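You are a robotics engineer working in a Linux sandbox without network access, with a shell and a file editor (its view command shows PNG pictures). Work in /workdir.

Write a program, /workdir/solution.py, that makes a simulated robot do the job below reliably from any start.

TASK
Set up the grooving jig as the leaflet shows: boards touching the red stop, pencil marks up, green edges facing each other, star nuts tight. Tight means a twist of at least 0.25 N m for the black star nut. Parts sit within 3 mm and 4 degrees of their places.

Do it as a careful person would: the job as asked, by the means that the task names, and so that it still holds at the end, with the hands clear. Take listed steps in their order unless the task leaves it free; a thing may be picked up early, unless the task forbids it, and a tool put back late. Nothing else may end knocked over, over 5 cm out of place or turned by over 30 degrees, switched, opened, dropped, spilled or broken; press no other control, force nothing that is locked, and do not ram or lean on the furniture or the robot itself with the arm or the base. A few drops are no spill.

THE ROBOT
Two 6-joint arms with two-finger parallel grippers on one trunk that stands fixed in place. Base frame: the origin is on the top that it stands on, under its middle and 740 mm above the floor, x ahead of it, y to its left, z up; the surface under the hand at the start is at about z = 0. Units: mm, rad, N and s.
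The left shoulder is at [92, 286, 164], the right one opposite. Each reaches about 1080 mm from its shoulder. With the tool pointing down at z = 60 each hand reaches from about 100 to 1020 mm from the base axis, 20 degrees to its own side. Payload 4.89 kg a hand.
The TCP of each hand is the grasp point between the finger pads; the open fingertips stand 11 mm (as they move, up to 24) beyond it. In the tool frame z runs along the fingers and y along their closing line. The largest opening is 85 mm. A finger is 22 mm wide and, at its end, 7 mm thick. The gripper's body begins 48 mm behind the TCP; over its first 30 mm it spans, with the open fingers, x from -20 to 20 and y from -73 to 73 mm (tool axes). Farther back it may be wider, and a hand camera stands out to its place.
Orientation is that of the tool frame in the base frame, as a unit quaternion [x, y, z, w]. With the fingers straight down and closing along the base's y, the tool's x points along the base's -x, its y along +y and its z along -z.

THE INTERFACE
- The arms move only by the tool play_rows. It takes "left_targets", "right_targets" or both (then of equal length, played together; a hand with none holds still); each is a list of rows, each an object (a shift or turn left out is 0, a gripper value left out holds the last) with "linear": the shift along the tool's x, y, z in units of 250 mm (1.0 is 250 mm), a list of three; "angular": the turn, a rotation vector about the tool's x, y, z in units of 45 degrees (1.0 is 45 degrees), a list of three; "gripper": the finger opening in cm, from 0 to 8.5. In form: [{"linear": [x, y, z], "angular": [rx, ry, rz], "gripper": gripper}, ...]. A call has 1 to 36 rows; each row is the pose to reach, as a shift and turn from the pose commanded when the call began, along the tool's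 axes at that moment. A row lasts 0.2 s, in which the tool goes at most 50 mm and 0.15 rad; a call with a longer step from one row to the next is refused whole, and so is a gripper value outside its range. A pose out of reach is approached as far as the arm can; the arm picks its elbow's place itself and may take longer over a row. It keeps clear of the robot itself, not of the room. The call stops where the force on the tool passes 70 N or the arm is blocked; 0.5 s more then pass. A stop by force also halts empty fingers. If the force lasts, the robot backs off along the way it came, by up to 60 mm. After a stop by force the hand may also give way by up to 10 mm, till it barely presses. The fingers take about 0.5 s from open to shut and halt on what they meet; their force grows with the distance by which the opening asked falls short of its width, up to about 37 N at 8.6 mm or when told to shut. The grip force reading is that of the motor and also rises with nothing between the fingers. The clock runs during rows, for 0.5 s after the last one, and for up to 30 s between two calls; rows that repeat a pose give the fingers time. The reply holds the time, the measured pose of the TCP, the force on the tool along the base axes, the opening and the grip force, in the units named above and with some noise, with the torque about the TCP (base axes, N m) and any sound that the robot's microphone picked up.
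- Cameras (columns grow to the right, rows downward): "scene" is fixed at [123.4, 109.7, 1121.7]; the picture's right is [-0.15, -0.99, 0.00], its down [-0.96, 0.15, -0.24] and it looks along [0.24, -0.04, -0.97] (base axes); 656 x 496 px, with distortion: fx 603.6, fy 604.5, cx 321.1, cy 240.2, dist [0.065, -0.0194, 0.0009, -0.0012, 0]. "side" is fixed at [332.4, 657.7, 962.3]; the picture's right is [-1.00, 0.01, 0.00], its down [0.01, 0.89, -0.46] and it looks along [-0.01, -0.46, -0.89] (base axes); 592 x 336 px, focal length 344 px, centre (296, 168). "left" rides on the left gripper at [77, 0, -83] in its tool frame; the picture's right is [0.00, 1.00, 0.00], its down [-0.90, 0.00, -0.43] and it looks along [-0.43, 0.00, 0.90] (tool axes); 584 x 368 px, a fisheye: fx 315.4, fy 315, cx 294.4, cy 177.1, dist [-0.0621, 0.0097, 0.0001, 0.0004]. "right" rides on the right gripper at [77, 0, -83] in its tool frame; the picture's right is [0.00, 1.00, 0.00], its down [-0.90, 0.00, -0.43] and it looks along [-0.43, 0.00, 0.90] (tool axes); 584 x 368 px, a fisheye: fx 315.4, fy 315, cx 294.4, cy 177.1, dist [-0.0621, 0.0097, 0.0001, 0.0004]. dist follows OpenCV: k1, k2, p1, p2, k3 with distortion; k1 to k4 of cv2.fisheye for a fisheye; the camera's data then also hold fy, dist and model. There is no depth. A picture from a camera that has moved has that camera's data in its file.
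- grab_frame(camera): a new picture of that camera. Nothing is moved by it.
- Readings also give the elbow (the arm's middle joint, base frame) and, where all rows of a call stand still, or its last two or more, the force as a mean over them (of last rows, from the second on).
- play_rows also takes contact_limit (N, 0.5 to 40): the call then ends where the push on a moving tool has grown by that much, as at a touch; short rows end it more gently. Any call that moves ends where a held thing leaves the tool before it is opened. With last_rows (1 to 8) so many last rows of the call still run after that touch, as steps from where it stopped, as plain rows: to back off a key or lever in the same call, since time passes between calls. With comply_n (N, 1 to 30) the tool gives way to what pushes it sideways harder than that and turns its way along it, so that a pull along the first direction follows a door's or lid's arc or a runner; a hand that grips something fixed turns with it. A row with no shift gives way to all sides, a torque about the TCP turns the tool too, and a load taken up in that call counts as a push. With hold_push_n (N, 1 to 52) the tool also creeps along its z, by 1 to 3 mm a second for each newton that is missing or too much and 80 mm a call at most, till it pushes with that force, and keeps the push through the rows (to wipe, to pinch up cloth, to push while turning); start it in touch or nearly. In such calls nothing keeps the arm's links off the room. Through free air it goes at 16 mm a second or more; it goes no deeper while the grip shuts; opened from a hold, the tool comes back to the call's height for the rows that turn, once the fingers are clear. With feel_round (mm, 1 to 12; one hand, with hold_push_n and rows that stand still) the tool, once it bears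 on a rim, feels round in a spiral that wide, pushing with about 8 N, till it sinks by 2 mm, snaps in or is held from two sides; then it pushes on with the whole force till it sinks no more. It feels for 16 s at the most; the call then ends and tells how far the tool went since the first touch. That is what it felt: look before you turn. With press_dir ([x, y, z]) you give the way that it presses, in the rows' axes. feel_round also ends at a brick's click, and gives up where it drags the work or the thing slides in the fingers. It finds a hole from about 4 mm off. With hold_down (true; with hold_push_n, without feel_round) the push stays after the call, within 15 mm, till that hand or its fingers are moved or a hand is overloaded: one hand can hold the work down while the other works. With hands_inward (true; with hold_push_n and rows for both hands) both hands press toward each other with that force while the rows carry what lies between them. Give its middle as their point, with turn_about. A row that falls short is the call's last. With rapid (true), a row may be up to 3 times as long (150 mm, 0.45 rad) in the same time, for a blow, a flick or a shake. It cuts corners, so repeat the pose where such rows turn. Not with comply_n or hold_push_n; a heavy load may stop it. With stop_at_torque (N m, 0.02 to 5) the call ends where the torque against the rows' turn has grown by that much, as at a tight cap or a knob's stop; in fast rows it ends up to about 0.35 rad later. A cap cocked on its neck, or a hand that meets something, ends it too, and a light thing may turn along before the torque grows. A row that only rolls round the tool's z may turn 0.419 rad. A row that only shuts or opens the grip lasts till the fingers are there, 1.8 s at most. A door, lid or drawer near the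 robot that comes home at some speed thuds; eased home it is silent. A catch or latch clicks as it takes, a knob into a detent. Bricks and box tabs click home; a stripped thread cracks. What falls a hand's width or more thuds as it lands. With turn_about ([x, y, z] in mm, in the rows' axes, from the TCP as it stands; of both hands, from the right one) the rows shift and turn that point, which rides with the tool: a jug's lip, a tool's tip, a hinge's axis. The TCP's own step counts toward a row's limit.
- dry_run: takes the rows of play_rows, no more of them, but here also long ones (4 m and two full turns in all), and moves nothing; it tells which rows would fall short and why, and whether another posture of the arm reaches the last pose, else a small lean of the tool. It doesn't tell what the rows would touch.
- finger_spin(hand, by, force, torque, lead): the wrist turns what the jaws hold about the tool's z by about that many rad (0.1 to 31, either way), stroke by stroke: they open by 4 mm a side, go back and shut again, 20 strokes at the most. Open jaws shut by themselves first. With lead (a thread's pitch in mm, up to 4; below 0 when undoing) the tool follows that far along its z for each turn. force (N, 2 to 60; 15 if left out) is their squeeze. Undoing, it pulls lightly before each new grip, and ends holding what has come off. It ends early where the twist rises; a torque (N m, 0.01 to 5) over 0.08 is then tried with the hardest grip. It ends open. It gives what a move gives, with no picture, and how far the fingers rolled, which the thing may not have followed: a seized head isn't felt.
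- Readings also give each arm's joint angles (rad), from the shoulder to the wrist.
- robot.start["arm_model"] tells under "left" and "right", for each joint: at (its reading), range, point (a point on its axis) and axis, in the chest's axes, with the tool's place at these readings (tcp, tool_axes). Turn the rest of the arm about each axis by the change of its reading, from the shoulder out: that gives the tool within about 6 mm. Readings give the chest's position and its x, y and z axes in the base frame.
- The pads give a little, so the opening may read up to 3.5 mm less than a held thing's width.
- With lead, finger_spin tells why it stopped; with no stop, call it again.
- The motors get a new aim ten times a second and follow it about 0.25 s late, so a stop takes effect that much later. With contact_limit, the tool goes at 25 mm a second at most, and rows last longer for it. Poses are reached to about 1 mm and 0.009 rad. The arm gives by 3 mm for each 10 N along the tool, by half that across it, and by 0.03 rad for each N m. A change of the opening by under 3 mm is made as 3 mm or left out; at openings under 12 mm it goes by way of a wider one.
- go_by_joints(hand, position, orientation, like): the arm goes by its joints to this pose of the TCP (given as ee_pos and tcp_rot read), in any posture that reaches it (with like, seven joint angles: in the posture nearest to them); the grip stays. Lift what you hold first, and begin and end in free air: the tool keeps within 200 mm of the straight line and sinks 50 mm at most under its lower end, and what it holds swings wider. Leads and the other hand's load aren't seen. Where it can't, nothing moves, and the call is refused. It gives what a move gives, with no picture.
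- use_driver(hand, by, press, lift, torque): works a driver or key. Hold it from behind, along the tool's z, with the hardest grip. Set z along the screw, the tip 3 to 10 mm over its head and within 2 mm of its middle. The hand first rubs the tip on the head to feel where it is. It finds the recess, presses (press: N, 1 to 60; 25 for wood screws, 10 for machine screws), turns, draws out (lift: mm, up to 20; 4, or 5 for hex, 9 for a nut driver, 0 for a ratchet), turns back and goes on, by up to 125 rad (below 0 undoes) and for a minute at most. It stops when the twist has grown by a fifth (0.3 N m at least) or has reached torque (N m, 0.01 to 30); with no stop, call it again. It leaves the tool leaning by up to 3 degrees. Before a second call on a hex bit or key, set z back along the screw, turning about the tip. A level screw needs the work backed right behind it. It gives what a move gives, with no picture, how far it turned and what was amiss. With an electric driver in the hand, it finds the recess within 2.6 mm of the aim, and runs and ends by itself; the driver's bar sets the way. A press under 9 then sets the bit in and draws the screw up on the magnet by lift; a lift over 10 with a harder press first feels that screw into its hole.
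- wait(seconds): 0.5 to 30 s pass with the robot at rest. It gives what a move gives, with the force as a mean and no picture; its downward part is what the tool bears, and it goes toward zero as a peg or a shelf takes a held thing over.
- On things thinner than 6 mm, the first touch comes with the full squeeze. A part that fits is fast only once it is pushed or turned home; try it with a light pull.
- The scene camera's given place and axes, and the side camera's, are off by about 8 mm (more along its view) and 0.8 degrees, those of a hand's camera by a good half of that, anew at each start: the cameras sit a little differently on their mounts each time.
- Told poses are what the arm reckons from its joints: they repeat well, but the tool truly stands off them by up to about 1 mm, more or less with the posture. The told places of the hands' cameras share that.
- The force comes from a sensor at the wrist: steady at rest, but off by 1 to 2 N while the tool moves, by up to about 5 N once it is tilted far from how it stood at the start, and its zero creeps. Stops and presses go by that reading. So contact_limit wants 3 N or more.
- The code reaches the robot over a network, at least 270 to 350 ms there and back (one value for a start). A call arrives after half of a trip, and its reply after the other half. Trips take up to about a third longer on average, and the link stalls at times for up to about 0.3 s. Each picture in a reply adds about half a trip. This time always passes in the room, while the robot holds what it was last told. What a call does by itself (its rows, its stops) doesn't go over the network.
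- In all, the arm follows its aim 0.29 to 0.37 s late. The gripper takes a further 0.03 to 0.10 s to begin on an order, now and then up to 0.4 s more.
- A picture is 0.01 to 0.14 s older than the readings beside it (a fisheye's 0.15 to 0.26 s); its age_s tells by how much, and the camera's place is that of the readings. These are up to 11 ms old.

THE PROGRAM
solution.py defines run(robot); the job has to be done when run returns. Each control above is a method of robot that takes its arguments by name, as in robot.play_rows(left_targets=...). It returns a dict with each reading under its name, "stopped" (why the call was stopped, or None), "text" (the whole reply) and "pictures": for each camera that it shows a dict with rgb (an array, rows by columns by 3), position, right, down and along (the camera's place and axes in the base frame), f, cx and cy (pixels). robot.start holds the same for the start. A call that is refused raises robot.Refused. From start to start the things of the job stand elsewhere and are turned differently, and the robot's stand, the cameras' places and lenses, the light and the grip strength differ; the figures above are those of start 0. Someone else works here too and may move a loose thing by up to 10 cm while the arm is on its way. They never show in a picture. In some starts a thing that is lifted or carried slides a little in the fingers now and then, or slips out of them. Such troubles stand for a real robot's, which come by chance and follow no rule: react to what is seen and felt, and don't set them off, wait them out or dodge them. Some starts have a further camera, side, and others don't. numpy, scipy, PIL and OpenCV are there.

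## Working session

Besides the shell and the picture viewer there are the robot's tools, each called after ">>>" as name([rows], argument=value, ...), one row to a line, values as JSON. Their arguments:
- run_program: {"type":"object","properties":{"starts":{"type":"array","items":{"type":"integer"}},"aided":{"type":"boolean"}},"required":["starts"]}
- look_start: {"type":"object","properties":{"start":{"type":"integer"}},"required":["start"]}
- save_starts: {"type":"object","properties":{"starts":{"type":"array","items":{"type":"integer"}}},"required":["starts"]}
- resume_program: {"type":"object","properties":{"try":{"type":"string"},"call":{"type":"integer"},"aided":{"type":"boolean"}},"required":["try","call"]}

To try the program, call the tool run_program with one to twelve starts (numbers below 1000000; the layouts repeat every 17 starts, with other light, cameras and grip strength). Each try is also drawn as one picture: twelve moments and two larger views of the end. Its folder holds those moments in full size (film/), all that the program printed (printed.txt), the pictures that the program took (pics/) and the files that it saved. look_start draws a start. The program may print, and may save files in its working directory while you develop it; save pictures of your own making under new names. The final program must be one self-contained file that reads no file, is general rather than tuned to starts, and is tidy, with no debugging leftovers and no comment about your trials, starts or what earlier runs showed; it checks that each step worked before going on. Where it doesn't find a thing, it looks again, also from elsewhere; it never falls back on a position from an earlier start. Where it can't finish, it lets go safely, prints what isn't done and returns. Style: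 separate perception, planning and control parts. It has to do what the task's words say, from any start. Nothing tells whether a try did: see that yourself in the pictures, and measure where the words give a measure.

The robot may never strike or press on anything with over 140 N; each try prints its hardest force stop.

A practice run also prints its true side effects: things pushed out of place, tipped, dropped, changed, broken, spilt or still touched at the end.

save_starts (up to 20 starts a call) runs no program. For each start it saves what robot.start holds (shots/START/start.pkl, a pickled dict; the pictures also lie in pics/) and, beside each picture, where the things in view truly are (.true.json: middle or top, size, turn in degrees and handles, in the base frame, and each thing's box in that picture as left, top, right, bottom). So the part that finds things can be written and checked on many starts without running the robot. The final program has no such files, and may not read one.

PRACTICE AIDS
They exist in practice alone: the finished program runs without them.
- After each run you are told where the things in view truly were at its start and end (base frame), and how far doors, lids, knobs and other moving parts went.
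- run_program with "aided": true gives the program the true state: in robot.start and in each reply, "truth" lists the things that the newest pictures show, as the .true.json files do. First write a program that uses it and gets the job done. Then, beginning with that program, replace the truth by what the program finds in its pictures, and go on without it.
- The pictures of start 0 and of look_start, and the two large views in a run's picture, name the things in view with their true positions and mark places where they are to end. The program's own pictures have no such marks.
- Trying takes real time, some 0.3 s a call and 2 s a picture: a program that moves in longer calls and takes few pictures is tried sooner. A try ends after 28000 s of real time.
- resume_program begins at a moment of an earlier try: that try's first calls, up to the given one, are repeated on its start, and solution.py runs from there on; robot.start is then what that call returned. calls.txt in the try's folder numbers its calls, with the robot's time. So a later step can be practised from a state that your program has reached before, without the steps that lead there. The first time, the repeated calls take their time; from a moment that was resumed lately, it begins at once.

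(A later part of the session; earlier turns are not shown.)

```bash
cd /workdir && cat src/e_job.py
```

```text
# ---------------------------------------------------------------------------- going about and looking

class Scout:
    """Takes the hands about without collisions, and keeps the scene up to date from their pictures."""

    OVERVIEWS = [((330, 470), (420, 150)), ((260, 420), (340, 90), (470, 300)), ((400, 540), (280, 260), (480, 60))]
    CALIBRATION_VIEWS = [((30, 0, 230), 0, -CAMERA_LEAN), ((-30, 0, 140), 0, 0), ((0, -30, 165), 1, 0), ((0, 20, 95), 1, 0),
                         ((0, 30, 165), -1, 0), ((0, -20, 95), -1, 0)]
    HEIGHTS = {BOARD: (16, 36, 56), STRIP: (16, 36, 56), RAIL: (12, 32, 52), HARDWARE_BOARD: (9,),
               NUT: (18, 36, 54), WASHER: (19, 3, 35, 47)}    # at which a kind is looked for, the usual one first

    def __init__(self, robot):
        self.rig, self.scene = Rig(robot), Scene()
        self.hands = self.rig.hands
        self.planner = Planner(self.scene, {side: hand.arm for side, hand in self.hands.items()})
        self.overviews = itertools.cycle(self.OVERVIEWS)
        self.oriented, self.facing, self.lost_at, self.vacant = False, 0.0, None, []

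    def go(self, hand, goal, gap=None):
        """Moves the hand by a free way; fingers that are to close do so on the way, or first where room is short."""
        grip, other_arm = hand.grip, self.rig.arm_balls([OTHER_SIDE[hand.side]])
        load = grip.part.kind.solids(inverse(grip.hold)) if grip else ()
        for width in dict.fromkeys((max(hand.gap, gap or 0), hand.gap if gap is None else gap)):
            way = self.planner.space(hand.side, width, grip and grip.part, load, other_arm).route(hand.aim, goal)
            if way:
                if width < hand.gap:
                    hand.set_gap(width)
                return hand.move(*way, gap=gap)
        raise Setback("there is no free way for the arm")

    def park(self, hand):
        if length((hand.pose - PARKED[hand.side])[:3, 3]) > 10:
            self.go(hand, PARKED[hand.side], FULL_GAP)

    def travel(self, hand, goal, gap=None):
        self.park(self.hands[OTHER_SIDE[hand.side]])
        self.planner.working = hand.side
        self.go(hand, goal, gap)

    def views(self, side, poses):
        """Pictures from those of the poses that this arm can get to."""
        pictures, space = [], self.planner.space(side, FULL_GAP)
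        for pose in poses:
            if space.clearance([pose])[0] > 10:
                self.travel(self.hands[side], pose, FULL_GAP)
                pictures.append(self.hands[side].look())
        return pictures

    def look_at(self, point, height, count):
        return self.views(*self.planner.viewpoints(point, height, count, self.facing))

    def overview(self):
        """Pictures of the whole table, from other places than the last time."""
        spots, pictures = next(self.overviews), []
        for side in (self.planner.working, OTHER_SIDE[self.planner.working]):
            sign = 1 if side == "left" else -1
            own = self.views(side, [tool_pose((x, sign * y, 370), 0, -CAMERA_LEAN) for x, y in spots])
            if not self.hands[side].lens.calibrated:
                learn_table_tint(own)
            pictures += own
        return pictures

    def get_bearings(self):
        """Finds the jig and the leaflet, calibrates both cameras on the jig, and finds the loose parts."""
        for hand in self.hands.values():
            if hand.pose[2, 3] < 360:
                hand.move(shifted(hand.aim, (-60, 0, 50)))
        for hand in self.hands.values():
            self.park(hand)
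        pictures = self.overview()
        jig = find_jig(pictures)
        leaflet = None if jig is None else find_leaflet(pictures, jig)
        if leaflet is None:
            raise Setback("the jig and its leaflet are not to be seen")
        self.scene.jig, self.scene.leaflet, fits = jig, leaflet, []
        poses = [tool_pose(jig[:3, 3] * (1, 1, 0) + offset, turn * np.pi / 2, pitch) for offset, turn, pitch in self.CALIBRATION_VIEWS]
        for side in (self.planner.working, OTHER_SIDE[self.planner.working]):
            close = self.views(side, poses)
            fit, share = calibrate(close, jig) if len(close) > 2 else (jig, 0.0)
            if share < 0.5:
                raise Setback("the jig does not show clearly")
            fits.append(fit)
            pictures += close
        self.scene.jig = level(*np.mean([fit[:3, 3] for fit in fits], 0), yaw_of(sum(fits)))
        self.take_stock(pictures)
        self.oriented = True

    def note_parts(self, kind, pictures, heights, region):
        for height in heights:
            if self.scene.missing(kind) > 0:
                count = 1 if kind is HARDWARE_BOARD else 10 if kind.discs else 4
                poses = find_parts(kind, pictures, count, height, **region)
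                self.scene.add(kind, [pose for pose in poses if all(length((pose - gone)[:3, 3]) > 6 for gone in self.vacant)])

    def take_stock(self, pictures):
        """Notes the loose parts anew; one that doesn't show now is taken to be where it was, till a close look tells."""
        before = {kind: [part.pose for part in self.scene.loose(kind)] for kind in self.HEIGHTS}
        self.scene.parts = self.scene.placed
        bench = {"centre": (340, self.scene.jig[1, 3]), "half": (400, BENCH_HALF + 35)}
        for kind, heights in self.HEIGHTS.items():
            self.note_parts(kind, pictures, heights[:1], bench)
            self.scene.add(kind, before[kind])
            self.note_parts(kind, pictures, heights[1:], bench)

    def look_round(self):
        """Takes stock from other sides than before, closely where a part was lost."""
        self.facing = wrap(self.facing + 0.55, np.pi / 2)
        close = [] if self.lost_at is None else self.look_at(self.lost_at * (1, 1, 0), 210, 3)
        self.take_stock(close + self.overview())

    def search(self, kind):
        """Looks over the table bit by bit, outward from where a part was last lost."""
        trays = self.scene.loose(HARDWARE_BOARD) if kind.discs else []
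        start = self.lost_at if self.lost_at is not None else trays[0].middle if trays else self.scene.jig[:3, 3]
        spots = np.mgrid[140:561:140, -550:551:220, 0:1].reshape(3, -1).T + self.scene.jig[:3, 3] * (0, 1, 0)
        for spot in sorted(spots, key=lambda spot: length(spot - start)):
            self.note_parts(kind, self.look_at(spot, 150, 2), self.HEIGHTS[kind], {"centre": spot[:2], "half": (200, 200)})
            if self.scene.loose(kind):
                return
        self.vacant = []
        raise Setback(f"no {kind.name} is to be found")

    def lose(self, part):
        """Forgets where the part is; returns the setback to raise."""
        self.scene.parts.remove(part)
        self.scene.vacate(part)
        self.lost_at = part.middle
        return Setback(f"the {part.kind.name} is not where it was")

    def examine(self, part):
        pictures = self.look_at(part.middle, 80 if part.kind.discs else 140, 2)
        pose = measure_lying(part.kind, pictures, part.pose) if pictures else None
        if pose is None:
            self.vacant.append(part.pose)
            raise self.lose(part)
        part.pose = pose

    def jig_in(self, picture, held=None):
        """The jig's pose as this picture shows it."""
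        return fit_jig(picture, self.scene.jig, self.scene.placed + ([held] if held else []))

    def inspect(self, slots):
        """Measures the flat parts in these slots from above; returns the picture and those parts that don't show."""
        jig, middle = self.scene.jig, self.scene.jig[:3, 3] * (1, 1, 0)
        yaw = wrap(yaw_of(jig) + np.pi / 2, np.pi)
        poses = [tool_pose(middle + 20 * heading(way) + 205 * UP, way, -CAMERA_LEAN - 0.12) for way in (yaw, yaw + np.pi)]
        options = (self.views(side, [pose]) for pose in poses for side in self.planner.sides_for(middle))
        pictures = next(filter(None, options), None) or self.look_at(middle, 200, 1)
        if not pictures:
            raise Setback("there is no view of the jig")
        seen, unseen = self.jig_in(pictures[0]) @ inverse(jig), []
        for slot in slots:
            guess = self.scene.expected(slot)
            above = [other for other in self.scene.parts if other.pose[2, 3] > guess[2, 3] + 7]
            pose = measure_placed(slot.kind, pictures[0], seen @ guess, above)
            if pose is None:
                unseen.append(slot.part)
            else:
                slot.part.pose = inverse(seen) @ pose
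        return pictures[0], unseen


# ---------------------------------------------------------------------------- taking, putting and pushing

class Worker(Scout):
    """The robot's manual skills."""

    def take(self, grip):
        hand, part, kind = self.hands[grip.side], grip.part, grip.part.kind
        self.planner.failed_grips.append(grip.tool_at(part.pose))
        self.travel(hand, shifted(grip.tool_at(part.pose), lift_for(kind) * UP), grip.opening)
        for height in (28, None):
            pose = measure_again(kind, hand.look(), part.pose)
            if pose is None:
                raise self.lose(part)
            part.pose = pose
            if height:
                hand.move(shifted(grip.tool_at(pose), height * UP))
        goal, pinch = grip.tool_at(part.pose), is_pinch(kind, grip.hold)
        touched = hand.feel(shifted(goal, -7 * pinch * UP), step=2 if pinch else 4)
        if hand.pose[2, 3] < goal[2, 3] + 2.5:
            if touched:
                hand.rise(-1.2 if pinch else 0.3 + tip_reach(kind.width) - tip_reach(grip.opening))
            hand.set_gap(kind.width - (6.5 if pinch else 10))
            hand.grip = grip
        if not hand.holds:
            hand.grip = None
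            hand.set_gap(grip.opening)
            raise Setback(f"the fingers did not get hold of the {kind.name}")
        self.planner.failed_grips.pop()
        grip.hold = inverse(part.pose) @ hand.pose
        hand.rise(lift_for(kind))
        self.measure_hold(hand)
        return hand

    @staticmethod
    def measure_hold(hand):
        """Finds how the part sits in the fingers now; returns the picture."""
        grip, picture = hand.grip, hand.look()
        pose = measure_held(grip.part.kind, picture, picture.tool @ inverse(grip.hold)) if hand.holds else None
        if pose is None:
            raise Setback(f"the {grip.part.kind.name} has slipped")
        grip.part.pose, grip.hold = pose, inverse(pose) @ picture.tool
        return picture

    def carry_over(self, hand, place, least):
        """Carries the held part to at least this high over the place; tells how high it is."""
        kind = hand.grip.part.kind
        height = max(least, lift_for(kind) - kind.underside(place))
        self.travel(hand, shifted(hand.grip.tool_at(place), height * UP))
        return height

    def let_go(self, hand, pose, gap):
        part, hand.grip = hand.grip.part, None
        hand.set_gap(gap)
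        part.pose = pose
        hand.rise(lift_for(part.kind))

    def set_down(self, hand, place):
        grip = hand.grip
        height = self.carry_over(hand, place, 40)
        with contextlib.suppress(Setback):
            self.measure_hold(hand)
        goal = grip.tool_at(place)
        if not hand.holds or not self.planner.reaches(hand.side, shifted(goal, 4 * UP), grip.part.kind.width + RELEASE, grip.part):
            raise Setback(f"the {grip.part.kind.name} has slipped")
        hand.move(shifted(goal, height * UP), shifted(goal, 30 * UP))
        hand.feel(shifted(goal, -3 * UP))
        self.let_go(hand, place, grip.opening)

    def line_up(self, hand, place, height, tolerance):
        """Holds the part `height` over a place in the jig's frame; returns the tool's pose with the part in that place."""
        grip, kind = hand.grip, hand.grip.part.kind
        ends = [(sign * (kind.hole_offset or kind.length / 4), 0, 0) for sign in (-1, 1)]
        above = self.carry_over(hand, self.scene.jig @ place, height + 18)
        for _ in range(4):
            seen = self.jig_in(self.measure_hold(hand), grip.part) @ place
            if kind.discs:
                self.hold_true(grip)
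            miss = carry(grip.part.pose, ends) - carry(shifted(seen, height * UP), ends)
            if length(miss[:, :2]).max() < tolerance and abs(miss[:, 2]).max() < 1.5:
                return shifted(hand.aim, (grip.tool_at(seen) - hand.pose)[2, 3] * UP)
            goal = grip.tool_at(seen)
            if not self.planner.reaches(hand.side, shifted(goal, 5 * UP), kind.width + RELEASE, grip.part):
                raise Setback(f"the {kind.name} can't be fitted as it is held")
            hand.move(*[shifted(goal, stop * UP) for stop in sorted({above, height}, reverse=True)])
            above = height
        return goal

    @staticmethod
    def hold_true(grip):
        """Leaves out what little a round part seems to lean. A nut has to sit on the wrist's axis to be spun."""
        part = grip.part
        tool, middle, leans = grip.tool_at(part.pose), part.middle, slant_of(grip.hold) > np.radians(4)
        if part.kind is NUT and (leans or length(carry(inverse(tool), middle)[:2]) > 1.6):
            raise Setback("the star nut sits askew in the fingers")
        if not leans:
            pose = leant(part.pose, -tool[:3, 2])
            part.pose = shifted(pose, middle - carry(pose, part.kind.middle))
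            grip.hold = inverse(part.pose) @ tool

    def lay(self, hand, place):
        goal = self.line_up(hand, place, 40, 0.7)
        hand.move(shifted(goal, 20 * UP))
        hand.feel(shifted(goal, -2 * UP))
        if hand.pose[2, 3] > goal[2, 3] + 4:
            raise Setback("something is in the way of the board")

    def slip_over_studs(self, hand, place):
        height = STUD_HEIGHT + 3 - hand.grip.part.kind.underside(place)
        for _ in range(3):
            goal = self.line_up(hand, place, height, 0.45)
            hand.feel(shifted(goal, (height - 7) * UP), step=2)
            if hand.pose[2, 3] > goal[2, 3] + height - 4.5:
                hand.feel_for_hole(8)
            hand.feel(shifted(hand.aim, (goal[2, 3] - 1 - hand.aim[2, 3]) * UP))
            if hand.holds and hand.pose[2, 3] < goal[2, 3] + 2.5:
                return
            hand.rise(goal[2, 3] + height + 10 - hand.aim[2, 3])
        raise Setback(f"the {hand.grip.part.kind.name} does not go over the studs")

    def fingers_to(self, spot, gap, may_lean=True):
        """Brings the fingertips over a spot in the jig's frame; returns the hand, and its pose with them at the spot."""
        plan = self.planner.fingertips_at(self.scene.jig @ spot, gap, may_lean)
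        if plan is None:
            raise Setback("the fingers have no room")
        hand, pose = self.hands[plan[0]], plan[1]
        self.travel(hand, shifted(pose, 62 * UP), gap)
        return hand, self.jig_in(hand.look()) @ inverse(self.scene.jig) @ pose

    def push(self, start, travel, gap, force):
        """Sets the fingertips down at `start`, in the jig's frame, and pushes along its x; tells whether the force was met."""
        hand, pose = self.fingers_to(start, gap)
        way = (self.scene.jig @ start)[:3, 0]
        hand.move(shifted(pose, 18 * UP))
        if hand.feel(pose):
            raise Setback("the fingers met something")
        resisted = hand.feel(shifted(pose, travel * way), force, 2)
        hand.move(shifted(hand.aim, -4 * way), shifted(hand.aim, 62 * UP - 4 * way))
        return resisted

    def press(self, spot):
        """Presses down on a spot in the jig's frame; tells how far above it the fingers were stopped."""
        hand, pose = self.fingers_to(shifted(spot, 24 * UP), 0)
        hand.move(pose)
        hand.feel(shifted(pose, -32 * UP), 12)
        height = (hand.pose - pose)[2, 3] + 24
        hand.rise(70)
        return height

    def drag(self, part, side, pose, shift):
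        """Sets the shut fingers on top of a part and draws it along."""
        hand = self.hands[side]
        self.travel(hand, shifted(pose, 62 * UP), 0)
        hand.move(shifted(pose, 12 * UP))
        if not hand.feel(shifted(pose, -12 * UP)):
            raise self.lose(part)
        hand.wipe(shift, 8)
        part.pose = shifted(part.pose, shift)
        hand.rise(62)

    def clear_hands(self):
        """Gets the hands up and empty again after a setback."""
        for hand in self.hands.values():
            if hand.grip and not hand.holds:
                part, hand.grip = hand.grip.part, None
                part.pose = hand.pose
                self.lose(part)
            if hand.pose[2, 3] < 130:
                hand.rise(130 - hand.pose[2, 3])
            if hand.grip:
                place = self.planner.resting_place(hand.grip)
                if place is None:
                    self.release(hand)
                else:
                    self.set_down(hand, place)

    def release(self, hand):
        """Lowers what the hand holds till it rests on something, and lets go."""
        part = hand.grip.part
        hand.feel(shifted(hand.aim, -hand.aim[2, 3] * UP))
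        self.let_go(hand, hand.pose @ inverse(hand.grip.hold), hand.grip.opening)
        self.lose(part)


# ======================================================================================
# The job
# ======================================================================================

TIGHTENING_TORQUE = 0.4
PATIENCE = 9


class Job:
    """The leaflet's steps, each checked before the next."""

    def __init__(self, robot):
        self.worker = Worker(robot)
        self.scene, self.planner = self.worker.scene, self.worker.planner
        self.step, self.faults = "finding the jig and the parts", ["the last check"]

    def do(self):
        """Works through the steps; after a setback it tidies up and goes on from the first one that isn't done."""
        setbacks = Counter()
        while setbacks[self.step] < PATIENCE:
            try:
                if setbacks:
                    self.recover()
                self.work()
                break
            except Setback as setback:
                print(f"{self.step}: {setback}")
                setbacks[self.step] += 1
        self.withdraw()
        undone = [self.scene.name_of(slot) for slot in self.scene.slots if not slot.checked] + self.faults
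        print("Not done: " + ", ".join(undone) if undone else "The jig is set up.")

    def work(self):
        fitters = {BOARD: self.lay_board, STRIP: self.fit_strip, RAIL: self.fit_rail, WASHER: self.fit_washer, NUT: self.fit_nut}
        if not self.worker.oriented:
            self.worker.get_bearings()
        for slot in self.scene.slots:
            if not slot.checked:
                self.step = self.scene.name_of(slot)
                fitters[slot.kind](slot)
                slot.checked = True
        self.step = "the last check"
        self.faults = list(self.board_faults())

    def recover(self):
        self.worker.clear_hands()
        if self.worker.oriented:
            self.worker.look_round()

    def withdraw(self):
        with contextlib.suppress(Setback):
            self.worker.clear_hands()
        for hand in self.worker.hands.values():
            with contextlib.suppress(Setback):
                if hand.grip:
                    self.worker.release(hand)
                self.worker.park(hand)

    # ------------------------------------------------------------------------ fetching

    def fetch(self, slot, pose):
        """Takes a part for the slot in a grip that suits `pose`, in the jig's frame.

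        Returns the hand and that pose, turned as suits the grip; or None once the slot is found filled."""
        places = [self.scene.jig @ pose @ level(yaw=turn) for turn in slot.turns]
        for _ in range(8):
            if slot.part:
                return None
            if not self.scene.loose(slot.kind):
                self.worker.search(slot.kind)
            part = self.planner.handiest(self.scene.loose(slot.kind), places)
            self.worker.examine(part)
            if self.scene.adopt(part):
                continue
            plan = self.planner.transfer(part, places)
            if plan:
                return self.worker.take(plan[0]), inverse(self.scene.jig) @ plan[1]
            self.ease(part, places)
        raise Setback(f"the {slot.kind.name} does not come to lie well")

    def ease(self, part, places):
        """Makes a part easier to take: lays it down afresh, or a neighbour that hems it in, or draws it into the open."""
        plan = self.planner.regrip(part, places)
        for other in self.planner.neighbours(part):
            if plan is None:
                self.worker.examine(other)
                plan = self.planner.regrip(other)
        if plan:
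            return self.worker.set_down(self.worker.take(plan[0]), plan[1])
        self.planner.failed_grips.clear()
        plan = self.planner.drag(part)
        if plan is None:
            raise Setback(f"the fingers can't get at the {part.kind.name}")
        return self.worker.drag(part, *plan)

    def fill(self, slot, release, put):
        """Fetches a part, has `put` bring it to the pose `release` in the jig's frame, and lets it go there."""
        fetched = self.fetch(slot, release)
        if fetched:
            hand, place = fetched
            put(hand, place)
            self.scene.occupy(slot, hand.grip.part)
            fall = (slot.pose - place)[2, 3] * UP
            self.worker.let_go(hand, self.scene.jig @ shifted(place, fall), slot.kind.width + RELEASE)

    def see_to(self, slots):
        """Checks from above that the flat parts in these slots lie there; those under others can't have left."""
        unseen = self.worker.inspect(slots)[1]
        for slot in slots:
            if slot.kind is BOARD and any(rail.part for rail in self.scene.slots_of(RAIL)):
                continue
            if slot.part in unseen:
                raise self.worker.lose(slot.part)
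            if not self.scene.fits(slot.part, slot):
                self.scene.vacate(slot.part)
                raise Setback(f"a {slot.kind.name} lies beside its place")

    def seat(self, slot):
        """Checks a strip or a rail; where it seems to hang on a stud, presses it down and feels whether it lies flat."""
        self.see_to([slot])
        off = inverse(self.scene.jig @ slot.pose) @ slot.part.pose
        for end in (level(x=sign * 0.55 * slot.kind.hole_offset) for sign in (-1, 1)):
            if (off @ end)[2, 3] > 2 and self.worker.press(slot.pose @ end) > 1.5:
                raise Setback("it does not lie flat")
        slot.part.pose = self.scene.jig @ slot.pose

    # ------------------------------------------------------------------------ the steps

    def lay_board(self, slot):
        """Lays a board a little off its place, where the fingers have room; if they have none, lets it go above it."""
        boards = self.scene.slots_of(BOARD)
        fenced = self.scene.slots_of(STRIP)[boards.index(slot)].part is not None
        crowded = any(other.part and abs(self.scene.misfit(other.part, other)[0][1]) < 4 for other in boards)
        offset = (-8.5, (0.7 if fenced else 6.5) * np.sign(slot.pose[1, 3]), (GRIP_DEPTH + 2) * (fenced or crowded))
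        self.fill(slot, shifted(slot.pose, offset), self.worker.lay)
        self.see_to([other for other in boards if other.part])

    def square_boards(self):
        """Pushes the boards together, clear of the strips' places, and up to the stop."""
        for slack in (0.8, 0.8, 0.8, 1.5, 1.5):
            self.see_to(self.scene.slots_of(BOARD))
            pushes = self.planner.squaring_pushes(slack)
            if not pushes:
                return
            for slot, start, travel, gap in pushes:
                self.worker.push(start, travel, gap, 8)
                self.scene.note_push(slot, start)
        raise Setback("the boards do not lie together at the stop")

    def fit_strip(self, slot):
        """A strip is let go above its place, as the boards leave no room for the inner finger."""
        if not slot.part:
            self.square_boards()
        self.fill(slot, shifted(slot.pose, (GRIP_DEPTH + 2) * UP), self.worker.slip_over_studs)
        self.seat(slot)

    def fit_rail(self, slot):
        self.fill(slot, slot.pose, self.worker.slip_over_studs)
        self.seat(slot)

    def fit_washer(self, slot):
        self.fill(slot, shifted(slot.pose, 5 * UP), self.worker.slip_over_studs)
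        self.see_on_stud(slot)

    def see_on_stud(self, slot):
        """Checks that a washer or nut sits on its stud; tells how far above its place it is."""
        part = slot.part
        pictures = self.worker.look_at(part.middle, 80, 2)
        pose = measure_on_stud(part.kind, pictures, self.scene.jig @ slot.pose) if pictures else None
        if pose is None:
            raise self.worker.lose(part)
        part.pose = pose
        if not self.scene.fits(part, slot):
            self.scene.vacate(part)
            raise Setback("it lies beside its stud")
        return (pose - self.scene.jig @ slot.pose)[2, 3]

    def fit_nut(self, slot):
        if not any(other.part for other in self.scene.slots_of(NUT)):
            self.square_boards()
        fetched = self.fetch(slot, slot.pose)
        if fetched:
            hand, place = fetched
            goal = self.worker.line_up(hand, place, 11, 0.45)
            if not hand.feel(shifted(goal, 2 * UP), step=2) or not hand.holds:
                raise Setback("the nut did not meet the stud")
            self.scene.occupy(slot, hand.grip.part)
            slot.part.pose, hand.grip = self.scene.jig @ place, None
        else:
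            hand = self.fingers_round(slot)
        tight = self.screw_down(hand)
        hand.rise(50, 58)
        if self.see_on_stud(slot) > 3.5:
            self.unscrew(slot)
            raise Setback("the nut did not run down the thread")
        if not tight:
            raise Setback("the nut is not tight")

    def fingers_round(self, slot):
        """Brings the open fingers round the nut that sits on this stud."""
        top = slot.pose[2, 3] + max(self.see_on_stud(slot), 0)
        hand, pose = self.worker.fingers_to(level(*slot.pose[:2, 3], top - 13 - tip_reach(NUT.width) + tip_reach(58)), 58, False)
        hand.move(shifted(pose, 20 * UP))
        if hand.feel(pose):
            raise Setback("the fingers met something")
        return hand

    @staticmethod
    def screw_down(hand):
        """Spins the nut till a fresh grip finds it tight."""
        turned = 0.0
        for _ in range(7):
            rolled, tight = hand.spin(31, TIGHTENING_TORQUE)
            turned += rolled
            if tight and rolled < 1 or turned > 55:
                return tight
        return False

    def unscrew(self, slot):
        hand, part = self.fingers_round(slot), slot.part
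        for _ in range(3):
            if abs(hand.gap - NUT.width) > 5:
                hand.spin(-31, 2 * TIGHTENING_TORQUE)
        if abs(hand.gap - NUT.width) < 5:
            self.scene.vacate(part)
            hand.grip = Grip(hand.side, part, next(straight_holds(NUT)), 58)

    def board_faults(self):
        """Yields what is amiss with the boards in the finished jig."""
        picture, unseen = self.worker.inspect(self.scene.slots_of(BOARD))
        for slot in self.scene.slots_of(BOARD):
            if slot.part in unseen or length(self.scene.misfit(slot.part, slot)[0][:2]) > 2.5:
                yield f"{self.scene.name_of(slot)} at the stop"
            elif not pencil_marks_show(picture, slot.part.pose):
                yield f"{self.scene.name_of(slot)} with its pencil marks up"


def run(robot):
    Job(robot).do()
```

```bash
cd /workdir && cat src/c_plan.py
```

```text
# ======================================================================================
# Planning
# ======================================================================================

class ArmModel:
    """Closed-form kinematics of one arm, elbow up, for a batch of tool poses."""

    BALLS_OF_FOOT, BALLS_TO_ELBOW = 2, 22
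    MOST_LEAN_BACK, MOST_BEND = np.radians(53), np.radians(160.5)    # near these the arm meets the robot's body

    def __init__(self, model, chest):
        points, axes = np.array(model["point"]) + chest, np.array(model["axis"])
        across = axes[1]

        def in_plane(link):
            return length(link - across * (link @ across))

        self.base = points[0]
        self.sense = axes[0][2]
        self.shoulder_side, self.elbow_side, self.wrist_side = (points[[1, 3, 5]] - self.base) @ across
        self.upper, self.fore = in_plane(points[3] - points[1]), in_plane(points[4] - points[3])
        self.wrist = abs((points[6] - points[5]) @ axes[5])
        self.hand = abs((np.array(model["tcp"]) + chest - points[5]) @ axes[6])
        self.limits = np.array(model["range"])[[0, 1, 3, 4, 5, 6]]
        self.limits[1, 0], self.limits[2, 1] = -self.MOST_LEAN_BACK, self.MOST_BEND

    def bearing(self, poses):
        """The direction of the arm's plane."""
        centre = poses[..., :3, 3] - self.hand * poses[..., :3, 2] - self.base
        sine = np.clip(self.wrist_side / length(centre[..., :2]), -1, 1)
        return np.arctan2(centre[..., 1], centre[..., 0]) - np.arcsin(sine)

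    def solve(self, poses):
        """Joint angles, the joints' places, and how far (rad) the nearest joint is from its limit."""
        along = poses[:, :3, 2]
        centre = poses[:, :3, 3] - self.hand * along
        bearing = self.bearing(poses)
        out, across = heading(bearing), heading(bearing + np.pi / 2)
        link = unit(np.cross(along, across))
        reach = centre - self.wrist * link - self.base
        ahead, above = (reach * out).sum(1), reach[:, 2]
        cosine = (ahead ** 2 + above ** 2 - self.upper ** 2 - self.fore ** 2) / (2 * self.upper * self.fore)
        bend = np.arccos(np.clip(cosine, -1, 1))
        lean = np.arctan2(ahead, above) - np.arctan2(self.fore * np.sin(bend), self.upper + self.fore * np.cos(bend))
        roll = np.arctan2((np.cross(-link, poses[:, :3, 0]) * along).sum(1), -(link * poses[:, :3, 0]).sum(1))
        joints = np.stack([self.sense * bearing, lean, bend,
                           lean + bend + np.arctan2(link[:, 2], (link * out).sum(1)),
                           np.pi / 2 - self.sense * np.arcsin(np.clip((along * across).sum(1), -1, 1)),
                           self.sense * roll], 1)
        room = np.minimum(joints - self.limits[:, 0], self.limits[:, 1] - joints).min(1)
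        room = np.minimum(room, (length((centre - self.base)[:, :2]) - abs(self.wrist_side) - 20) / 100)
        room = np.minimum(room, bend - 0.25)
        shoulder = self.base + self.shoulder_side * across
        upper = self.upper * (np.sin(lean)[:, None] * out + np.cos(lean)[:, None] * UP)
        places = {"shoulder": shoulder, "upper end": shoulder + upper,
                  "elbow": self.base + upper + self.elbow_side * across,
                  "fore end": self.base + ahead[:, None] * out + above[:, None] * UP + self.elbow_side * across,
                  "wrist": centre - self.wrist * link, "centre": centre, "flange": centre + 100 * along,
                  "across": across, "link": link, "along": along}
        return joints, places, room

    def balls(self, poses):
        """The arm without its gripper as balls (x, y, z, radius), from its foot to its flange."""
        at = self.solve(poses)[1]
        base = np.broadcast_to(self.base, at["centre"].shape)
        outward = np.sign(self.shoulder_side) * at["across"]
        chain = [(base * (1, 1, 0), base * (1, 1, 0.5), 2, 78), (base + 15 * UP, at["shoulder"] + 15 * outward, 4, 66),
                 (at["shoulder"], at["upper end"], 9, 60), (at["upper end"] + 15 * outward, at["elbow"], 3, 66),
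                 (at["elbow"], at["fore end"], 8, 48), (at["fore end"] - 15 * outward, at["wrist"], 4, 48),
                 (at["wrist"] - 15 * at["link"], at["centre"], 3, 48),
                 (at["centre"] - 15 * at["along"], at["flange"], 3, 46)]
        balls = []
        for start, end, count, radius in chain:
            middles = start[:, None] + np.linspace(0, 1, count)[:, None] * (end - start)[:, None]
            balls.append(np.concatenate([middles, np.full((len(poses), count, 1), radius)], 2))
        return np.concatenate(balls, 1)

    def split(self, pose):
        """A tool pose as position, lean, and a yaw that never takes the wrist through its stop."""
        lean = turn_between(-UP, pose[:3, 2])
        yaw = yaw_of(rigid(turn=-lean) @ pose @ FINGERS_DOWN)
        bearing = self.bearing(pose)
        return np.r_[pose[:3, 3], lean, bearing + wrap(yaw - bearing)]

    @staticmethod
    def join(state):
        return rigid(state[:3], state[3:6]) @ level(yaw=state[6]) @ FINGERS_DOWN

    def rows_through(self, poses, shift, turn):
        """Poses along straight legs between the given ones, in steps that ease in and out."""
        rows = []
        for start, end in zip(map(self.split, poses), map(self.split, poses[1:])):
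            change = end - start
            rolls_only = length(change[:3]) < 0.5 and length(change[3:6]) < 0.005
            swing = abs(change[6]) / (2.7 if rolls_only else 1) + length(change[3:6])
            count = int(np.ceil(max(length(change[:3]) / shift, swing / turn, 1)))
            weights = np.r_[0.5, np.ones(count - 1), 0.5] if count > 1 else np.ones(1)
            rows += [self.join(start + part * change) for part in np.cumsum(weights) / weights.sum()]
        return rows


class Boxes:
    """A set of boxes, made from (frame, blocks in that frame) pairs."""

    def __init__(self, groups):
        groups = [(frame, np.reshape(blocks, (-1, 2, 3))) for frame, blocks in groups]
        self.middles = np.concatenate([carry(frame, blocks.mean(1)) for frame, blocks in groups])
        self.axes = np.concatenate([np.tile(frame[:3, :3], (len(blocks), 1, 1)) for frame, blocks in groups])
        self.halves = np.concatenate([(blocks[:, 1] - blocks[:, 0]) / 2 for _, blocks in groups])

    def gap_to_balls(self, balls):
        """The least distance to each set of balls."""
        local = np.einsum("bij,nkbi->nkbj", self.axes, balls[:, :, None, :3] - self.middles, optimize=True)
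        return (length(np.maximum(abs(local) - self.halves, 0)) - balls[:, :, None, 3]).min((1, 2))

    def gap_to_boxes(self, poses, others):
        """A lower bound on the distance to other boxes, with this set carried to each of the poses."""
        axes = poses[:, None, :3, :3] @ self.axes
        offsets = others.middles - (self.middles @ poses[:, :3, :3].swapaxes(1, 2) + poses[:, None, :3, 3])[:, :, None]
        overlap = abs(np.einsum("nkij,bil->nkbjl", axes, others.axes, optimize=True))
        own = abs(offsets @ axes) - self.halves[:, None] - (overlap * others.halves[:, None]).sum(4)
        theirs = (abs(np.einsum("nkbi,bil->nkbl", offsets, others.axes, optimize=True)) - others.halves
                  - (overlap * self.halves[:, None, :, None]).sum(3))
        return np.maximum(own.max(3), theirs.max(3)).min((1, 2))


@dataclass(eq=False)
class Part:
    kind: Kind
    pose: np.ndarray
    placed: bool = False

    @property
    def middle(self):
        return carry(self.pose, self.kind.middle)


@dataclass(eq=False)
class Slot:
    """A place in the jig, in the jig's frame; the part fits as well at each of the `turns`."""
    kind: Kind
    pose: np.ndarray
    turns: tuple = (0.0,)
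    part: Part = None
    checked: bool = False


def leaflet_slots():
    """The places of the parts, in the order in which the leaflet fills them."""
    any_way, stack = tuple(np.arange(12) * np.pi / 6), BOARD.thickness + RAIL.thickness
    return ([Slot(BOARD, level(STOP_FACE - BOARD.length / 2, sign * BOARD.width / 2, BOARD.thickness)) for sign in (1, -1)]
            + [Slot(STRIP, level(0, sign * STUD_Y, STRIP.thickness), (0.0, np.pi)) for sign in (1, -1)]
            + [Slot(RAIL, level(sign * STUD_X, 0, stack, -sign * np.pi / 2)) for sign in (1, -1)]
            + [Slot(WASHER, level(*stud[:2], stack + WASHER.thickness), any_way) for stud in STUDS]
            + [Slot(NUT, level(*stud[:2], stack + WASHER.thickness + NUT.thickness), any_way) for stud in STUDS])


class Scene:
    """What is known to be on the table."""

    TABLE = ((-2000, -2000, -100), (2000, 2000, 0))
    MAST = [((-150, -52, 0), (75, 52, 150)), ((-60, -45, 0), (45, 45, 1100))]
    OFF_LIMITS = {"left": ((-600, -800, 0), (90, 0, 1100)), "right": ((-600, 0, 0), (90, 800, 1100))}    # beyond the mast
    UNSEEN = [((100, -800, 0), (900, 800, 70)), ((560, -450, 0), (900, 450, 270)), ((685, -2000, 0), (900, 2000, 2000))]
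    WALL = [((-2000, -BENCH_BACK - 200, -JIG_TOP), (2000, -BENCH_BACK, 2000))]
    BENCH_ENDS = [((x, -BENCH_BACK, -JIG_TOP), (x + 10, BENCH_BACK, 100)) for x in (-BENCH_HALF - 10, BENCH_HALF)]
    JIG_BLOCKS = [((-JIG_HALF[0], -JIG_HALF[1], -JIG_TOP), (*JIG_HALF, 0)),
                  ((STOP_FACE, -STOP_HALF, 0), (STOP_BACK, STOP_HALF, STOP_HEIGHT))]
    STUD_BLOCKS = [(stud - (STUD_RADIUS, STUD_RADIUS, 0), stud + (STUD_RADIUS, STUD_RADIUS, STUD_HEIGHT)) for stud in STUDS]

    def __init__(self):
        self.jig = self.leaflet = None
        self.parts, self.slots = [], leaflet_slots()

    @property
    def placed(self):
        return [part for part in self.parts if part.placed]

    def loose(self, kind):
        return [part for part in self.parts if part.kind is kind and not part.placed]

    def slots_of(self, kind):
        return [slot for slot in self.slots if slot.kind is kind]

    def missing(self, kind):
        """How many parts of this kind are still to be found."""
        wanted = sum(slot.part is None for slot in self.slots_of(kind)) if self.slots_of(kind) else 1
        return wanted - len(self.loose(kind))

    def add(self, kind, poses):
        """Notes parts at these poses, as far as they are new and wanted."""
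        for part in (Part(kind, pose) for pose in poses):
            known = [other for other in self.parts if other.kind is kind or other.kind is NUT and kind is WASHER]
            new = all(length(other.middle - part.middle) > 0.7 * other.kind.width for other in known)
            if new and self.missing(kind) > 0 and not self.on_leaflet(part.middle):
                self.parts.append(part)

    def occupy(self, slot, part):
        slot.part, part.placed = part, True

    def vacate(self, part):
        part.placed = False
        for slot in self.slots:
            if slot.part is part:
                slot.part, slot.checked = None, False

    def name_of(self, slot):
        return f"{slot.kind.name} {self.slots_of(slot.kind).index(slot) + 1}"

    def misfit(self, part, slot):
        """By what shift and what angle the part is off the slot."""
        off = inverse(self.jig @ slot.pose) @ part.pose
        turn = 0.0 if part.kind.discs else min(abs(wrap(yaw_of(off) - turn)) for turn in slot.turns)
        return off[:3, 3], np.hypot(turn, tilt_of(off))

    def expected(self, slot):
        """Where to look for the slot's part: a board where it last lay, a part on studs in its very place."""
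        off = inverse(self.jig @ slot.pose) @ slot.part.pose
        if slot.kind is BOARD:
            return self.jig @ slot.pose @ level(*off[:2, 3], 0, yaw_of(off))
        return self.jig @ slot.pose

    def fits(self, part, slot):
        """Whether the part lies in the slot, or so that pushing, pressing or screwing will get it there."""
        shift, turn = self.misfit(part, slot)
        if part.kind is BOARD:
            return -115 < shift[0] < 2 and -4 < shift[1] * np.sign(slot.pose[1, 3]) < 15 and abs(shift[2]) < 3 and turn < 0.06
        sinks = part.kind.underside(inverse(self.jig) @ part.pose) < STUD_HEIGHT + (2 if part.kind is NUT else -1)
        return length(shift[:2]) < 3.5 and shift[2] > -3 and sinks and turn < (0.3 if part.kind.discs else 0.15)

    def adopt(self, part):
        """Counts a loose part as placed if it lies in an empty slot."""
        for slot in self.slots_of(part.kind):
            if slot.part is None and self.fits(part, slot):
                self.occupy(slot, part)
                break
        return part.placed

    def note_push(self, slot, start):
        """Moves the slot's board to where a push along the x of `start` has brought it."""
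        lies = inverse(self.jig) @ slot.part.pose
        axis = int(abs(start[1, 0]) > 0.5)
        lies[axis, 3] = slot.pose[axis, 3] - 10 * (slot.pose[0, 3] - lies[0, 3] > 22)
        slot.part.pose = self.jig @ (level(*lies[:3, 3]) if axis else lies)

    def things(self, without=None):
        """All that stands on the table, as (frame, boxes in that frame) pairs."""
        groups = [(np.eye(4), self.MAST)]
        if self.leaflet is None:
            return groups + [(np.eye(4), self.UNSEEN)]
        half = LEAFLET_WIDTH / 2 + 5
        groups += [(self.jig, self.JIG_BLOCKS + self.STUD_BLOCKS + self.WALL),
                   (self.leaflet @ rigid(turn=(0, -LEAFLET_SLOPE, 0)), ((0, -half, -200), (LEAFLET_LENGTH, half, 3)))]
        return groups + [group for part in self.parts if part is not without for group in part.kind.solids(part.pose)]

    def on_leaflet(self, point):
        """What seems to lie there is only printed."""
        local = carry(inverse(self.leaflet), point)
        return local[0] > 5 and abs(local[1]) < LEAFLET_WIDTH / 2 + 20

    def on_bench(self, points, margin):
        local = carry(inverse(self.jig), points)
        return (abs(local[..., 0]) < BENCH_HALF - margin) & (local[..., 1] > margin - BENCH_BACK)

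    def obstacles(self, side, without=None):
        return Boxes([(np.eye(4), [self.TABLE, self.OFF_LIMITS[side]])] + self.things(without))


class Space:
    """The room that one arm has, with its fingers at some opening and perhaps a load in them."""

    MARGIN = 12.0
    SHYNESS = np.r_[8, 8, 12, 16, 29, 29, np.full(16, 16)]    # how far the robot keeps its hand off the balls of its own arm

    def __init__(self, arm, obstacles, other_arm, gap, load=()):
        self.arm, self.obstacles, self.other_arm = arm, obstacles, other_arm
        self.body = Boxes([(np.eye(4), hand_blocks(gap)), (np.eye(4), CAMERA_BLOCK), *load])

    def clearance(self, poses):
        """The least distance to anything at each of these tool poses; below zero also out of reach."""
        poses = np.asarray(poses)
        balls = self.arm.balls(poses)
        near = np.concatenate([balls[:, :self.arm.BALLS_TO_ELBOW], np.tile(self.other_arm, (len(poses), 1, 1))], 1)
        near[..., :3] = (near[..., :3] - poses[:, None, :3, 3]) @ poses[:, :3, :3]
        near[..., 3] += np.resize(self.SHYNESS, near.shape[1])
< truncated lines 288-368 >
...(GRIP_DEPTH, GRIP_DEPTH - 2), (0, np.pi))
    for offset, lean, depth, yaw in sorted(options, key=lambda one: abs(one[0]) + 120 * abs(one[1]) - 20 * one[2]):
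        yield hold_with_tips_at(kind, tool_pose((offset, 0, 8 * abs(np.sin(lean)) - depth), yaw, lean))


def straight_holds(kind):
    """Holds along a round part's axis; a nut is best taken between its lobes."""
    for depth, yaw in itertools.product((13, 10) if kind is NUT else (4.5,), ROUND_YAWS):
        yield hold_with_tips_at(kind, tool_pose((0, 0, -depth), yaw))


def level_diameters(part):
    """The yaws at which level fingers close along a diameter of a round part."""
    axis = part.pose[:3, 2]
    if abs(axis[2]) > (0.97 if part.kind is NUT else 0.995):
        return yaw_of(part.pose) + ROUND_YAWS[:12 if part.kind is NUT else None]
    return np.arctan2(axis[1], axis[0]) + np.array([0, np.pi])


def rim_holds(part):
    """Holds on a round part's rim with the fingers level, those first that lie nearest to its axis."""
    seats = ((0, 6.5), (4, 5), (-4, 5), (7, 3), (-7, 3)) if part.kind is NUT else ((0, 4), (5, 3), (-5, 3), (8.5, 3), (-8.5, 3))
    pitches = np.radians((0, 12, -12, 24, -24, 35, -35, 45, -45, 55, -55))
    holds = []
    for yaw, pitch, (aside, beyond) in itertools.product(level_diameters(part), pitches, seats):
        tips = tool_pose(part.middle, yaw, pitch) @ rigid((aside, 0, beyond))
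        holds.append(hold_with_tips_at(part.kind, inverse(part.pose) @ tips))
    return sorted(holds, key=lambda hold: round(slant_of(hold) / 0.1))


def pinch_holds(part):
    """Upright fingertips ride up over a washer that lies flat; their corners take it, once they have felt their way down."""
    leans = np.radians((-40, -30, -50, 30, -22, 22))
    for aside, lean, yaw in itertools.product((0, 2, -2), leans, level_diameters(part)):
        corner = tool_pose(part.middle + PINCH_START * UP + aside * heading(yaw), yaw, lean)
        yield hold_with_tips_at(WASHER, inverse(part.pose) @ corner @ level(x=-np.sign(lean) * FINGER_HALF))


def fitting_holds(part):
    """The holds in which a part can be fitted to the jig."""
    if not part.kind.discs:
        return list(flat_holds(part.kind, True))
    if part.kind is NUT:
        return list(straight_holds(NUT))
    return [*straight_holds(WASHER), *(rim_holds(part) if tilt_of(part.pose) > 0.1 else ()), *pinch_holds(part)]


def moving_holds(part):
    """The holds in which a part can be laid elsewhere."""
    return rim_holds(part) if part.kind is NUT else fitting_holds(part) if part.kind is WASHER else list(flat_holds(part.kind, False))


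def resting_poses(grip):
    """Ways in which the held part can lie at the origin, as lists: upright first, then a nut on its side and on its rim."""
    kind = grip.part.kind
    fall = 4.5 if kind is WASHER else 0.0
    square = level(yaw=-np.arctan2(-grip.hold[0, 1], grip.hold[1, 1]))
    for tilt in np.radians((0, 49, 86) if kind is NUT else (0,)):
        poses = [rigid(turn=(0, sign * tilt, 0)) @ square for sign in ((1, -1) if tilt else (1,))]
        poses = [shifted(pose, (fall - kind.underside(pose)) * UP) for pose in poses if slant_of(grip.tool_at(pose)) < MOST_SLANT]
        yield [level(yaw=turn * np.pi / 4) @ pose for pose in poses for turn in range(8)]


class Planner:
    """Chooses arms, viewpoints, grips and places to put things down; one arm works while the other is parked."""

    def __init__(self, scene, arms):
        self.scene, self.arms = scene, arms
        self.parked = {side: arm.balls(PARKED[side][None])[0] for side, arm in arms.items()}
        self.working, self.failed_grips, self.chance = "right", [], np.random.default_rng(0)

    def space(self, side, gap, without=None, load=(), other_arm=None):
        other_arm = self.parked[OTHER_SIDE[side]] if other_arm is None else other_arm
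        return Space(self.arms[side], self.scene.obstacles(side, without), other_arm, gap, load)

    def sides_for(self, point):
        """The arms, the handier one first."""
        def awkwardness(side):
            return abs(length((point - self.arms[side].base)[:2]) - 450) - 120 * (side == self.working)

        return sorted(self.arms, key=awkwardness)

    def viewpoints(self, point, height, count, facing=0.0):
        """An arm, and up to `count` poses about `height` over the point from which its camera sees it from different sides."""
        yaws = facing + np.radians((0, 90, -90, 45, -45, 135, -135, 180))
        for extra, back, pitch in ((0, 0, 0), (30, 60, 0), (30, -80, -0.45), (120, 0, -0.2), (120, 110, 0.15), (120, -150, -0.6)):
            poses = np.array([tool_pose(point + (height + extra) * UP - back * heading(yaw), yaw, pitch) for yaw in yaws])
            for side in self.sides_for(point):
                free = np.flatnonzero(self.space(side, FULL_GAP).clearance(poses) > Space.MARGIN + 3)
                if len(free) >= count:
                    others = sorted(free[1:], key=lambda k: abs(abs(wrap(yaws[k] - yaws[free[0]])) - 1.6))
                    return side, list(poses[[free[0], *others][:count]])
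        return self.working, []

    def reachable(self, space, poses, lift):
        """Yields the indices of the tool poses that can be come down to from `lift` above."""
        for index, pose in enumerate(poses):
            column = np.array([shifted(pose, height * UP) for height in (0, 20, 45, lift)])
            if space.arm.solve(column)[2].min() > 0.08 and all(space.clearance(part).min() > 1.2 for part in (column[:1], column[1:])):
                yield index

    def reaches(self, side, pose, gap, part=None, lift=72):
        return bool(list(self.reachable(self.space(side, gap, part), [pose], lift)))

    def has_failed(self, tool):
        return any(length((tool - failed)[:3, 3]) < 6 and abs(tool[:3, 1] @ failed[:3, 1]) > 0.98 for failed in self.failed_grips)

    def grips(self, part, holds):
        """Yields the grips by which the part can be taken, in the order of the holds."""
        kind, sides = part.kind, self.sides_for(part.middle)
        ajar, shut = ({side: self.space(side, kind.width + spare, part) for side in sides} for spare in (6, 0))
        for hold, side in itertools.product(holds, sides):
            tool = part.pose @ hold
            if slant_of(tool) > MOST_SLANT or self.has_failed(tool):
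                continue
            if list(self.reachable(ajar[side], [tool], lift_for(kind))) and shut[side].clearance([tool])[0] > 0.8:
                spares = () if is_pinch(kind, hold) else (18, 12)
                spare = next((spare for spare in spares if self.reaches(side, tool, kind.width + spare, part)), 6)
                yield Grip(side, part, hold, kind.width + spare)

    def landings(self, grip, places):
        """Yields those of the places where the grip can put the part down."""
        space = self.space(grip.side, grip.part.kind.width + RELEASE, grip.part)
        for index in self.reachable(space, (grip.tool_at(place) for place in places), lift_for(grip.part.kind)):
            yield places[index]

    def transfer(self, part, places):
        """A grip that takes the part straight to one of the places, and that place; or None."""
        for grip in itertools.islice(self.grips(part, fitting_holds(part)), 60):
            if part.kind is NUT and not self.can_spin(grip.side, grip.tool_at(places[0]), part):
                continue
            start = self.arms[grip.side].split(grip.tool_at(part.pose))[6]
            handiest = sorted(places, key=lambda place: abs(self.arms[grip.side].split(grip.tool_at(place))[6] - start / 2))
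            for place in self.landings(grip, handiest):
                return grip, place
        return None

    def handiest(self, parts, places):
        """The part to take next: one that lies on top, that can go straight to its place, and that is near."""
        parts = sorted(parts, key=lambda part: length(part.middle - places[0][:3, 3]) - 100 * (part.middle[2] > 24))
        return next((part for plan in (self.transfer, self.regrip) for part in parts if plan(part, places)), parts[0])

    def squaring_pushes(self, slack):
        """(slot, start, travel, fingers' gap) of the pushes that the boards need, sideways first, in the jig's frame."""
        from_afar, sideways, lengthways = [], [], []
        for slot, fence in zip(self.scene.slots_of(BOARD), self.scene.slots_of(STRIP)):
            lies, sign = inverse(self.scene.jig) @ slot.part.pose, np.sign(slot.pose[1, 3])
            edge = (sign * carry(lies, [(x * STRIP.length / 2, sign * BOARD.width / 2, 0) for x in (-1, 1)])[:, 1]).max()
            if edge > BOARD.width + slack and fence.part is None:
                sideways.append((slot, level(0, sign * (edge + 16), 4, -sign * np.pi / 2), edge + 5 - BOARD.width, 66))
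            short = (slot.pose - lies)[0, 3]
            if short > 22:
                from_afar.append((slot, level(*carry(lies, (-BOARD.length / 2 - 19, 0, 0))[:2], 4), short, 0))
            elif short > slack:
                lengthways.append((slot, level(lies[0, 3] - BOARD.length / 2 - 19, slot.pose[1, 3], 4), short + 11, 0))
        return from_afar or sideways + lengthways

    def fingertips_at(self, spot, gap, may_lean):
        """An arm, and its pose with the fingertips at the spot and closing along its y, as upright as can be; or None."""
        axes = [(0, 1, 0), (0, -1, 0)] + ([(1, 0, 0), (-1, 0, 0)] if gap == 0 else [])
        leans = [np.zeros(3)] + [angle * np.array(axis) for angle in (0.2, 0.35, 0.5) for axis in axes if may_lean]
        for lean, side, yaw in itertools.product(leans, self.sides_for(spot[:3, 3]), (0, np.pi)):
            pose = spot @ rigid(10 * np.sin(length(lean)) * UP, lean) @ tool_pose(tip_reach(gap) * UP, yaw)
            if self.reaches(side, pose, gap):
                return side, pose
        return None

    def can_spin(self, side, tool, part):
        """Whether this arm has room to turn its wrist at the tool's pose, or as much as the other has."""
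        poses = [tool @ level(yaw=turn * np.pi / 8) for turn in range(16)]
        room = {one: (self.space(one, 58, part).clearance(poses) > 3).sum() for one in self.arms}
        return room[side] >= room[OTHER_SIDE[side]]

    def free_places(self, part, poses):
        """The poses, moved to where the part lies well clear of all else and within easy reach; the best first."""
        spots = np.mgrid[220:541:32, -640:641:32, 0:1].reshape(3, -1).T
        feet = np.array([arm.base * (1, 1, 0) for arm in self.arms.values()])
        spots = spots[(length(spots[:, None] - feet).min(1) > 275) & self.scene.on_bench(spots, 70)]
        others = Boxes(self.scene.things(part) + [(self.scene.jig, Scene.BENCH_ENDS)]
                       + [(level(*foot), ((-85, -85, 0), (85, 85, 100))) for foot in feet])
        options = []
        for pose in poses:
            places = np.array([shifted(pose, spot) for spot in spots])
            room = Boxes([(np.eye(4), part.kind.block)]).gap_to_boxes(places, others)
            cost = length(spots[:, :2] - part.middle[:2]) - 6 * np.minimum(room, 70)
            options += [(cost[k], places[k]) for k in np.argsort(cost)[:16] if room[k] > 20]
        return [place for _, place in sorted(options, key=lambda option: option[0])]

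    def resting_place(self, grip):
        """A free place on the table for the held part, as upright as the grip allows; or None."""
        for poses in resting_poses(grip):
            for place in self.landings(grip, self.free_places(grip.part, poses)):
                return place
        return None

    def neighbours(self, part):
        """The loose parts that may hem this one in, nearest first."""
        body = Boxes(part.kind.solids(part.pose))
        gaps = {other: body.gap_to_boxes(np.eye(4)[None], Boxes(other.kind.solids(other.pose)))[0]
                for kind in (BOARD, STRIP, RAIL, NUT) for other in self.scene.loose(kind) if other is not part}
        return sorted((other for other in gaps if gaps[other] < 25), key=gaps.get)

    def regrip(self, part, places=()):
        """A grip, and a free place on the table from where the part is better to take to `places`; or None."""
        grips = list(itertools.islice(self.grips(part, moving_holds(part)), 40))
        for rank in range(3 if part.kind is NUT else 1):
            for grip in grips:
                poses = list(resting_poses(grip))[rank]
                if poses and (rank == 0 or not places or tilt_of(poses[0]) < tilt_of(part.pose) - 0.3):
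                    for place in itertools.islice(self.landings(grip, self.free_places(part, poses)), 8):
                        with lying_at(part, place):
                            if rank or not places or self.transfer(part, places):
                                return grip, place
        return None

    def slides(self, part):
        """Yields straight shifts, short ones first, that bring the part to where the fingers get round it."""
        others, body = Boxes(self.scene.things(part)), Boxes(part.kind.solids(shifted(part.pose, 3 * UP)))
        least = min(body.gap_to_boxes(np.eye(4)[None], others)[0], 1) - 1
        lanes = [yaw_of(pose) for pose in (self.scene.jig, *(board.pose for board in self.scene.loose(HARDWARE_BOARD)))]
        ways = np.r_[np.add.outer(lanes, np.arange(4) * np.pi / 2).ravel(), np.arange(12) * np.pi / 6]
        for distance, way in itertools.product((28, 12, 52, 92, 152, 232, 6), heading(self.chance.permutation(ways))):
            path = np.array([rigid(step * way) for step in np.linspace(0, distance, distance // 4 + 1)])
            end = path[-1] @ part.pose
            if body.gap_to_boxes(path, others).min() > least and self.scene.on_bench(end[:3, 3], 45):
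                with lying_at(part, end):
                    helps = next(self.grips(part, moving_holds(part)[:150:2]), None)
                if helps:
                    yield distance * way

    def drag(self, part):
        """For a part that the fingers can't get round: an arm, its pose on top of the part, and a shift to a freer spot."""
        upside_down = rigid(turn=(np.pi, 0, 0)) @ part.pose
        top = np.r_[part.middle[:2], -part.kind.underside(upside_down)] if part.kind.discs else part.pose[:3, 3]
        for shift in itertools.islice(self.slides(part), 8):
            along = level(*top + 3 * UP, np.arctan2(shift[1], shift[0]))
            for aside, turn in itertools.product((0, 5, -5, 9, -9), (0, np.pi / 2)):
                plan = self.fingertips_at(along @ level(yaw=turn) @ level(y=aside), 0, True)
                if plan and self.space(plan[0], 0, part).along([plan[1], shifted(plan[1], shift)]) > 1:
                    return *plan, shift
        return None


@contextlib.contextmanager
def lying_at(part, pose):
    """Lets plans be made as if the part lay at this pose."""
    now, part.pose = part.pose, pose
    try:
        yield
    finally:
        part.pose = now
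```

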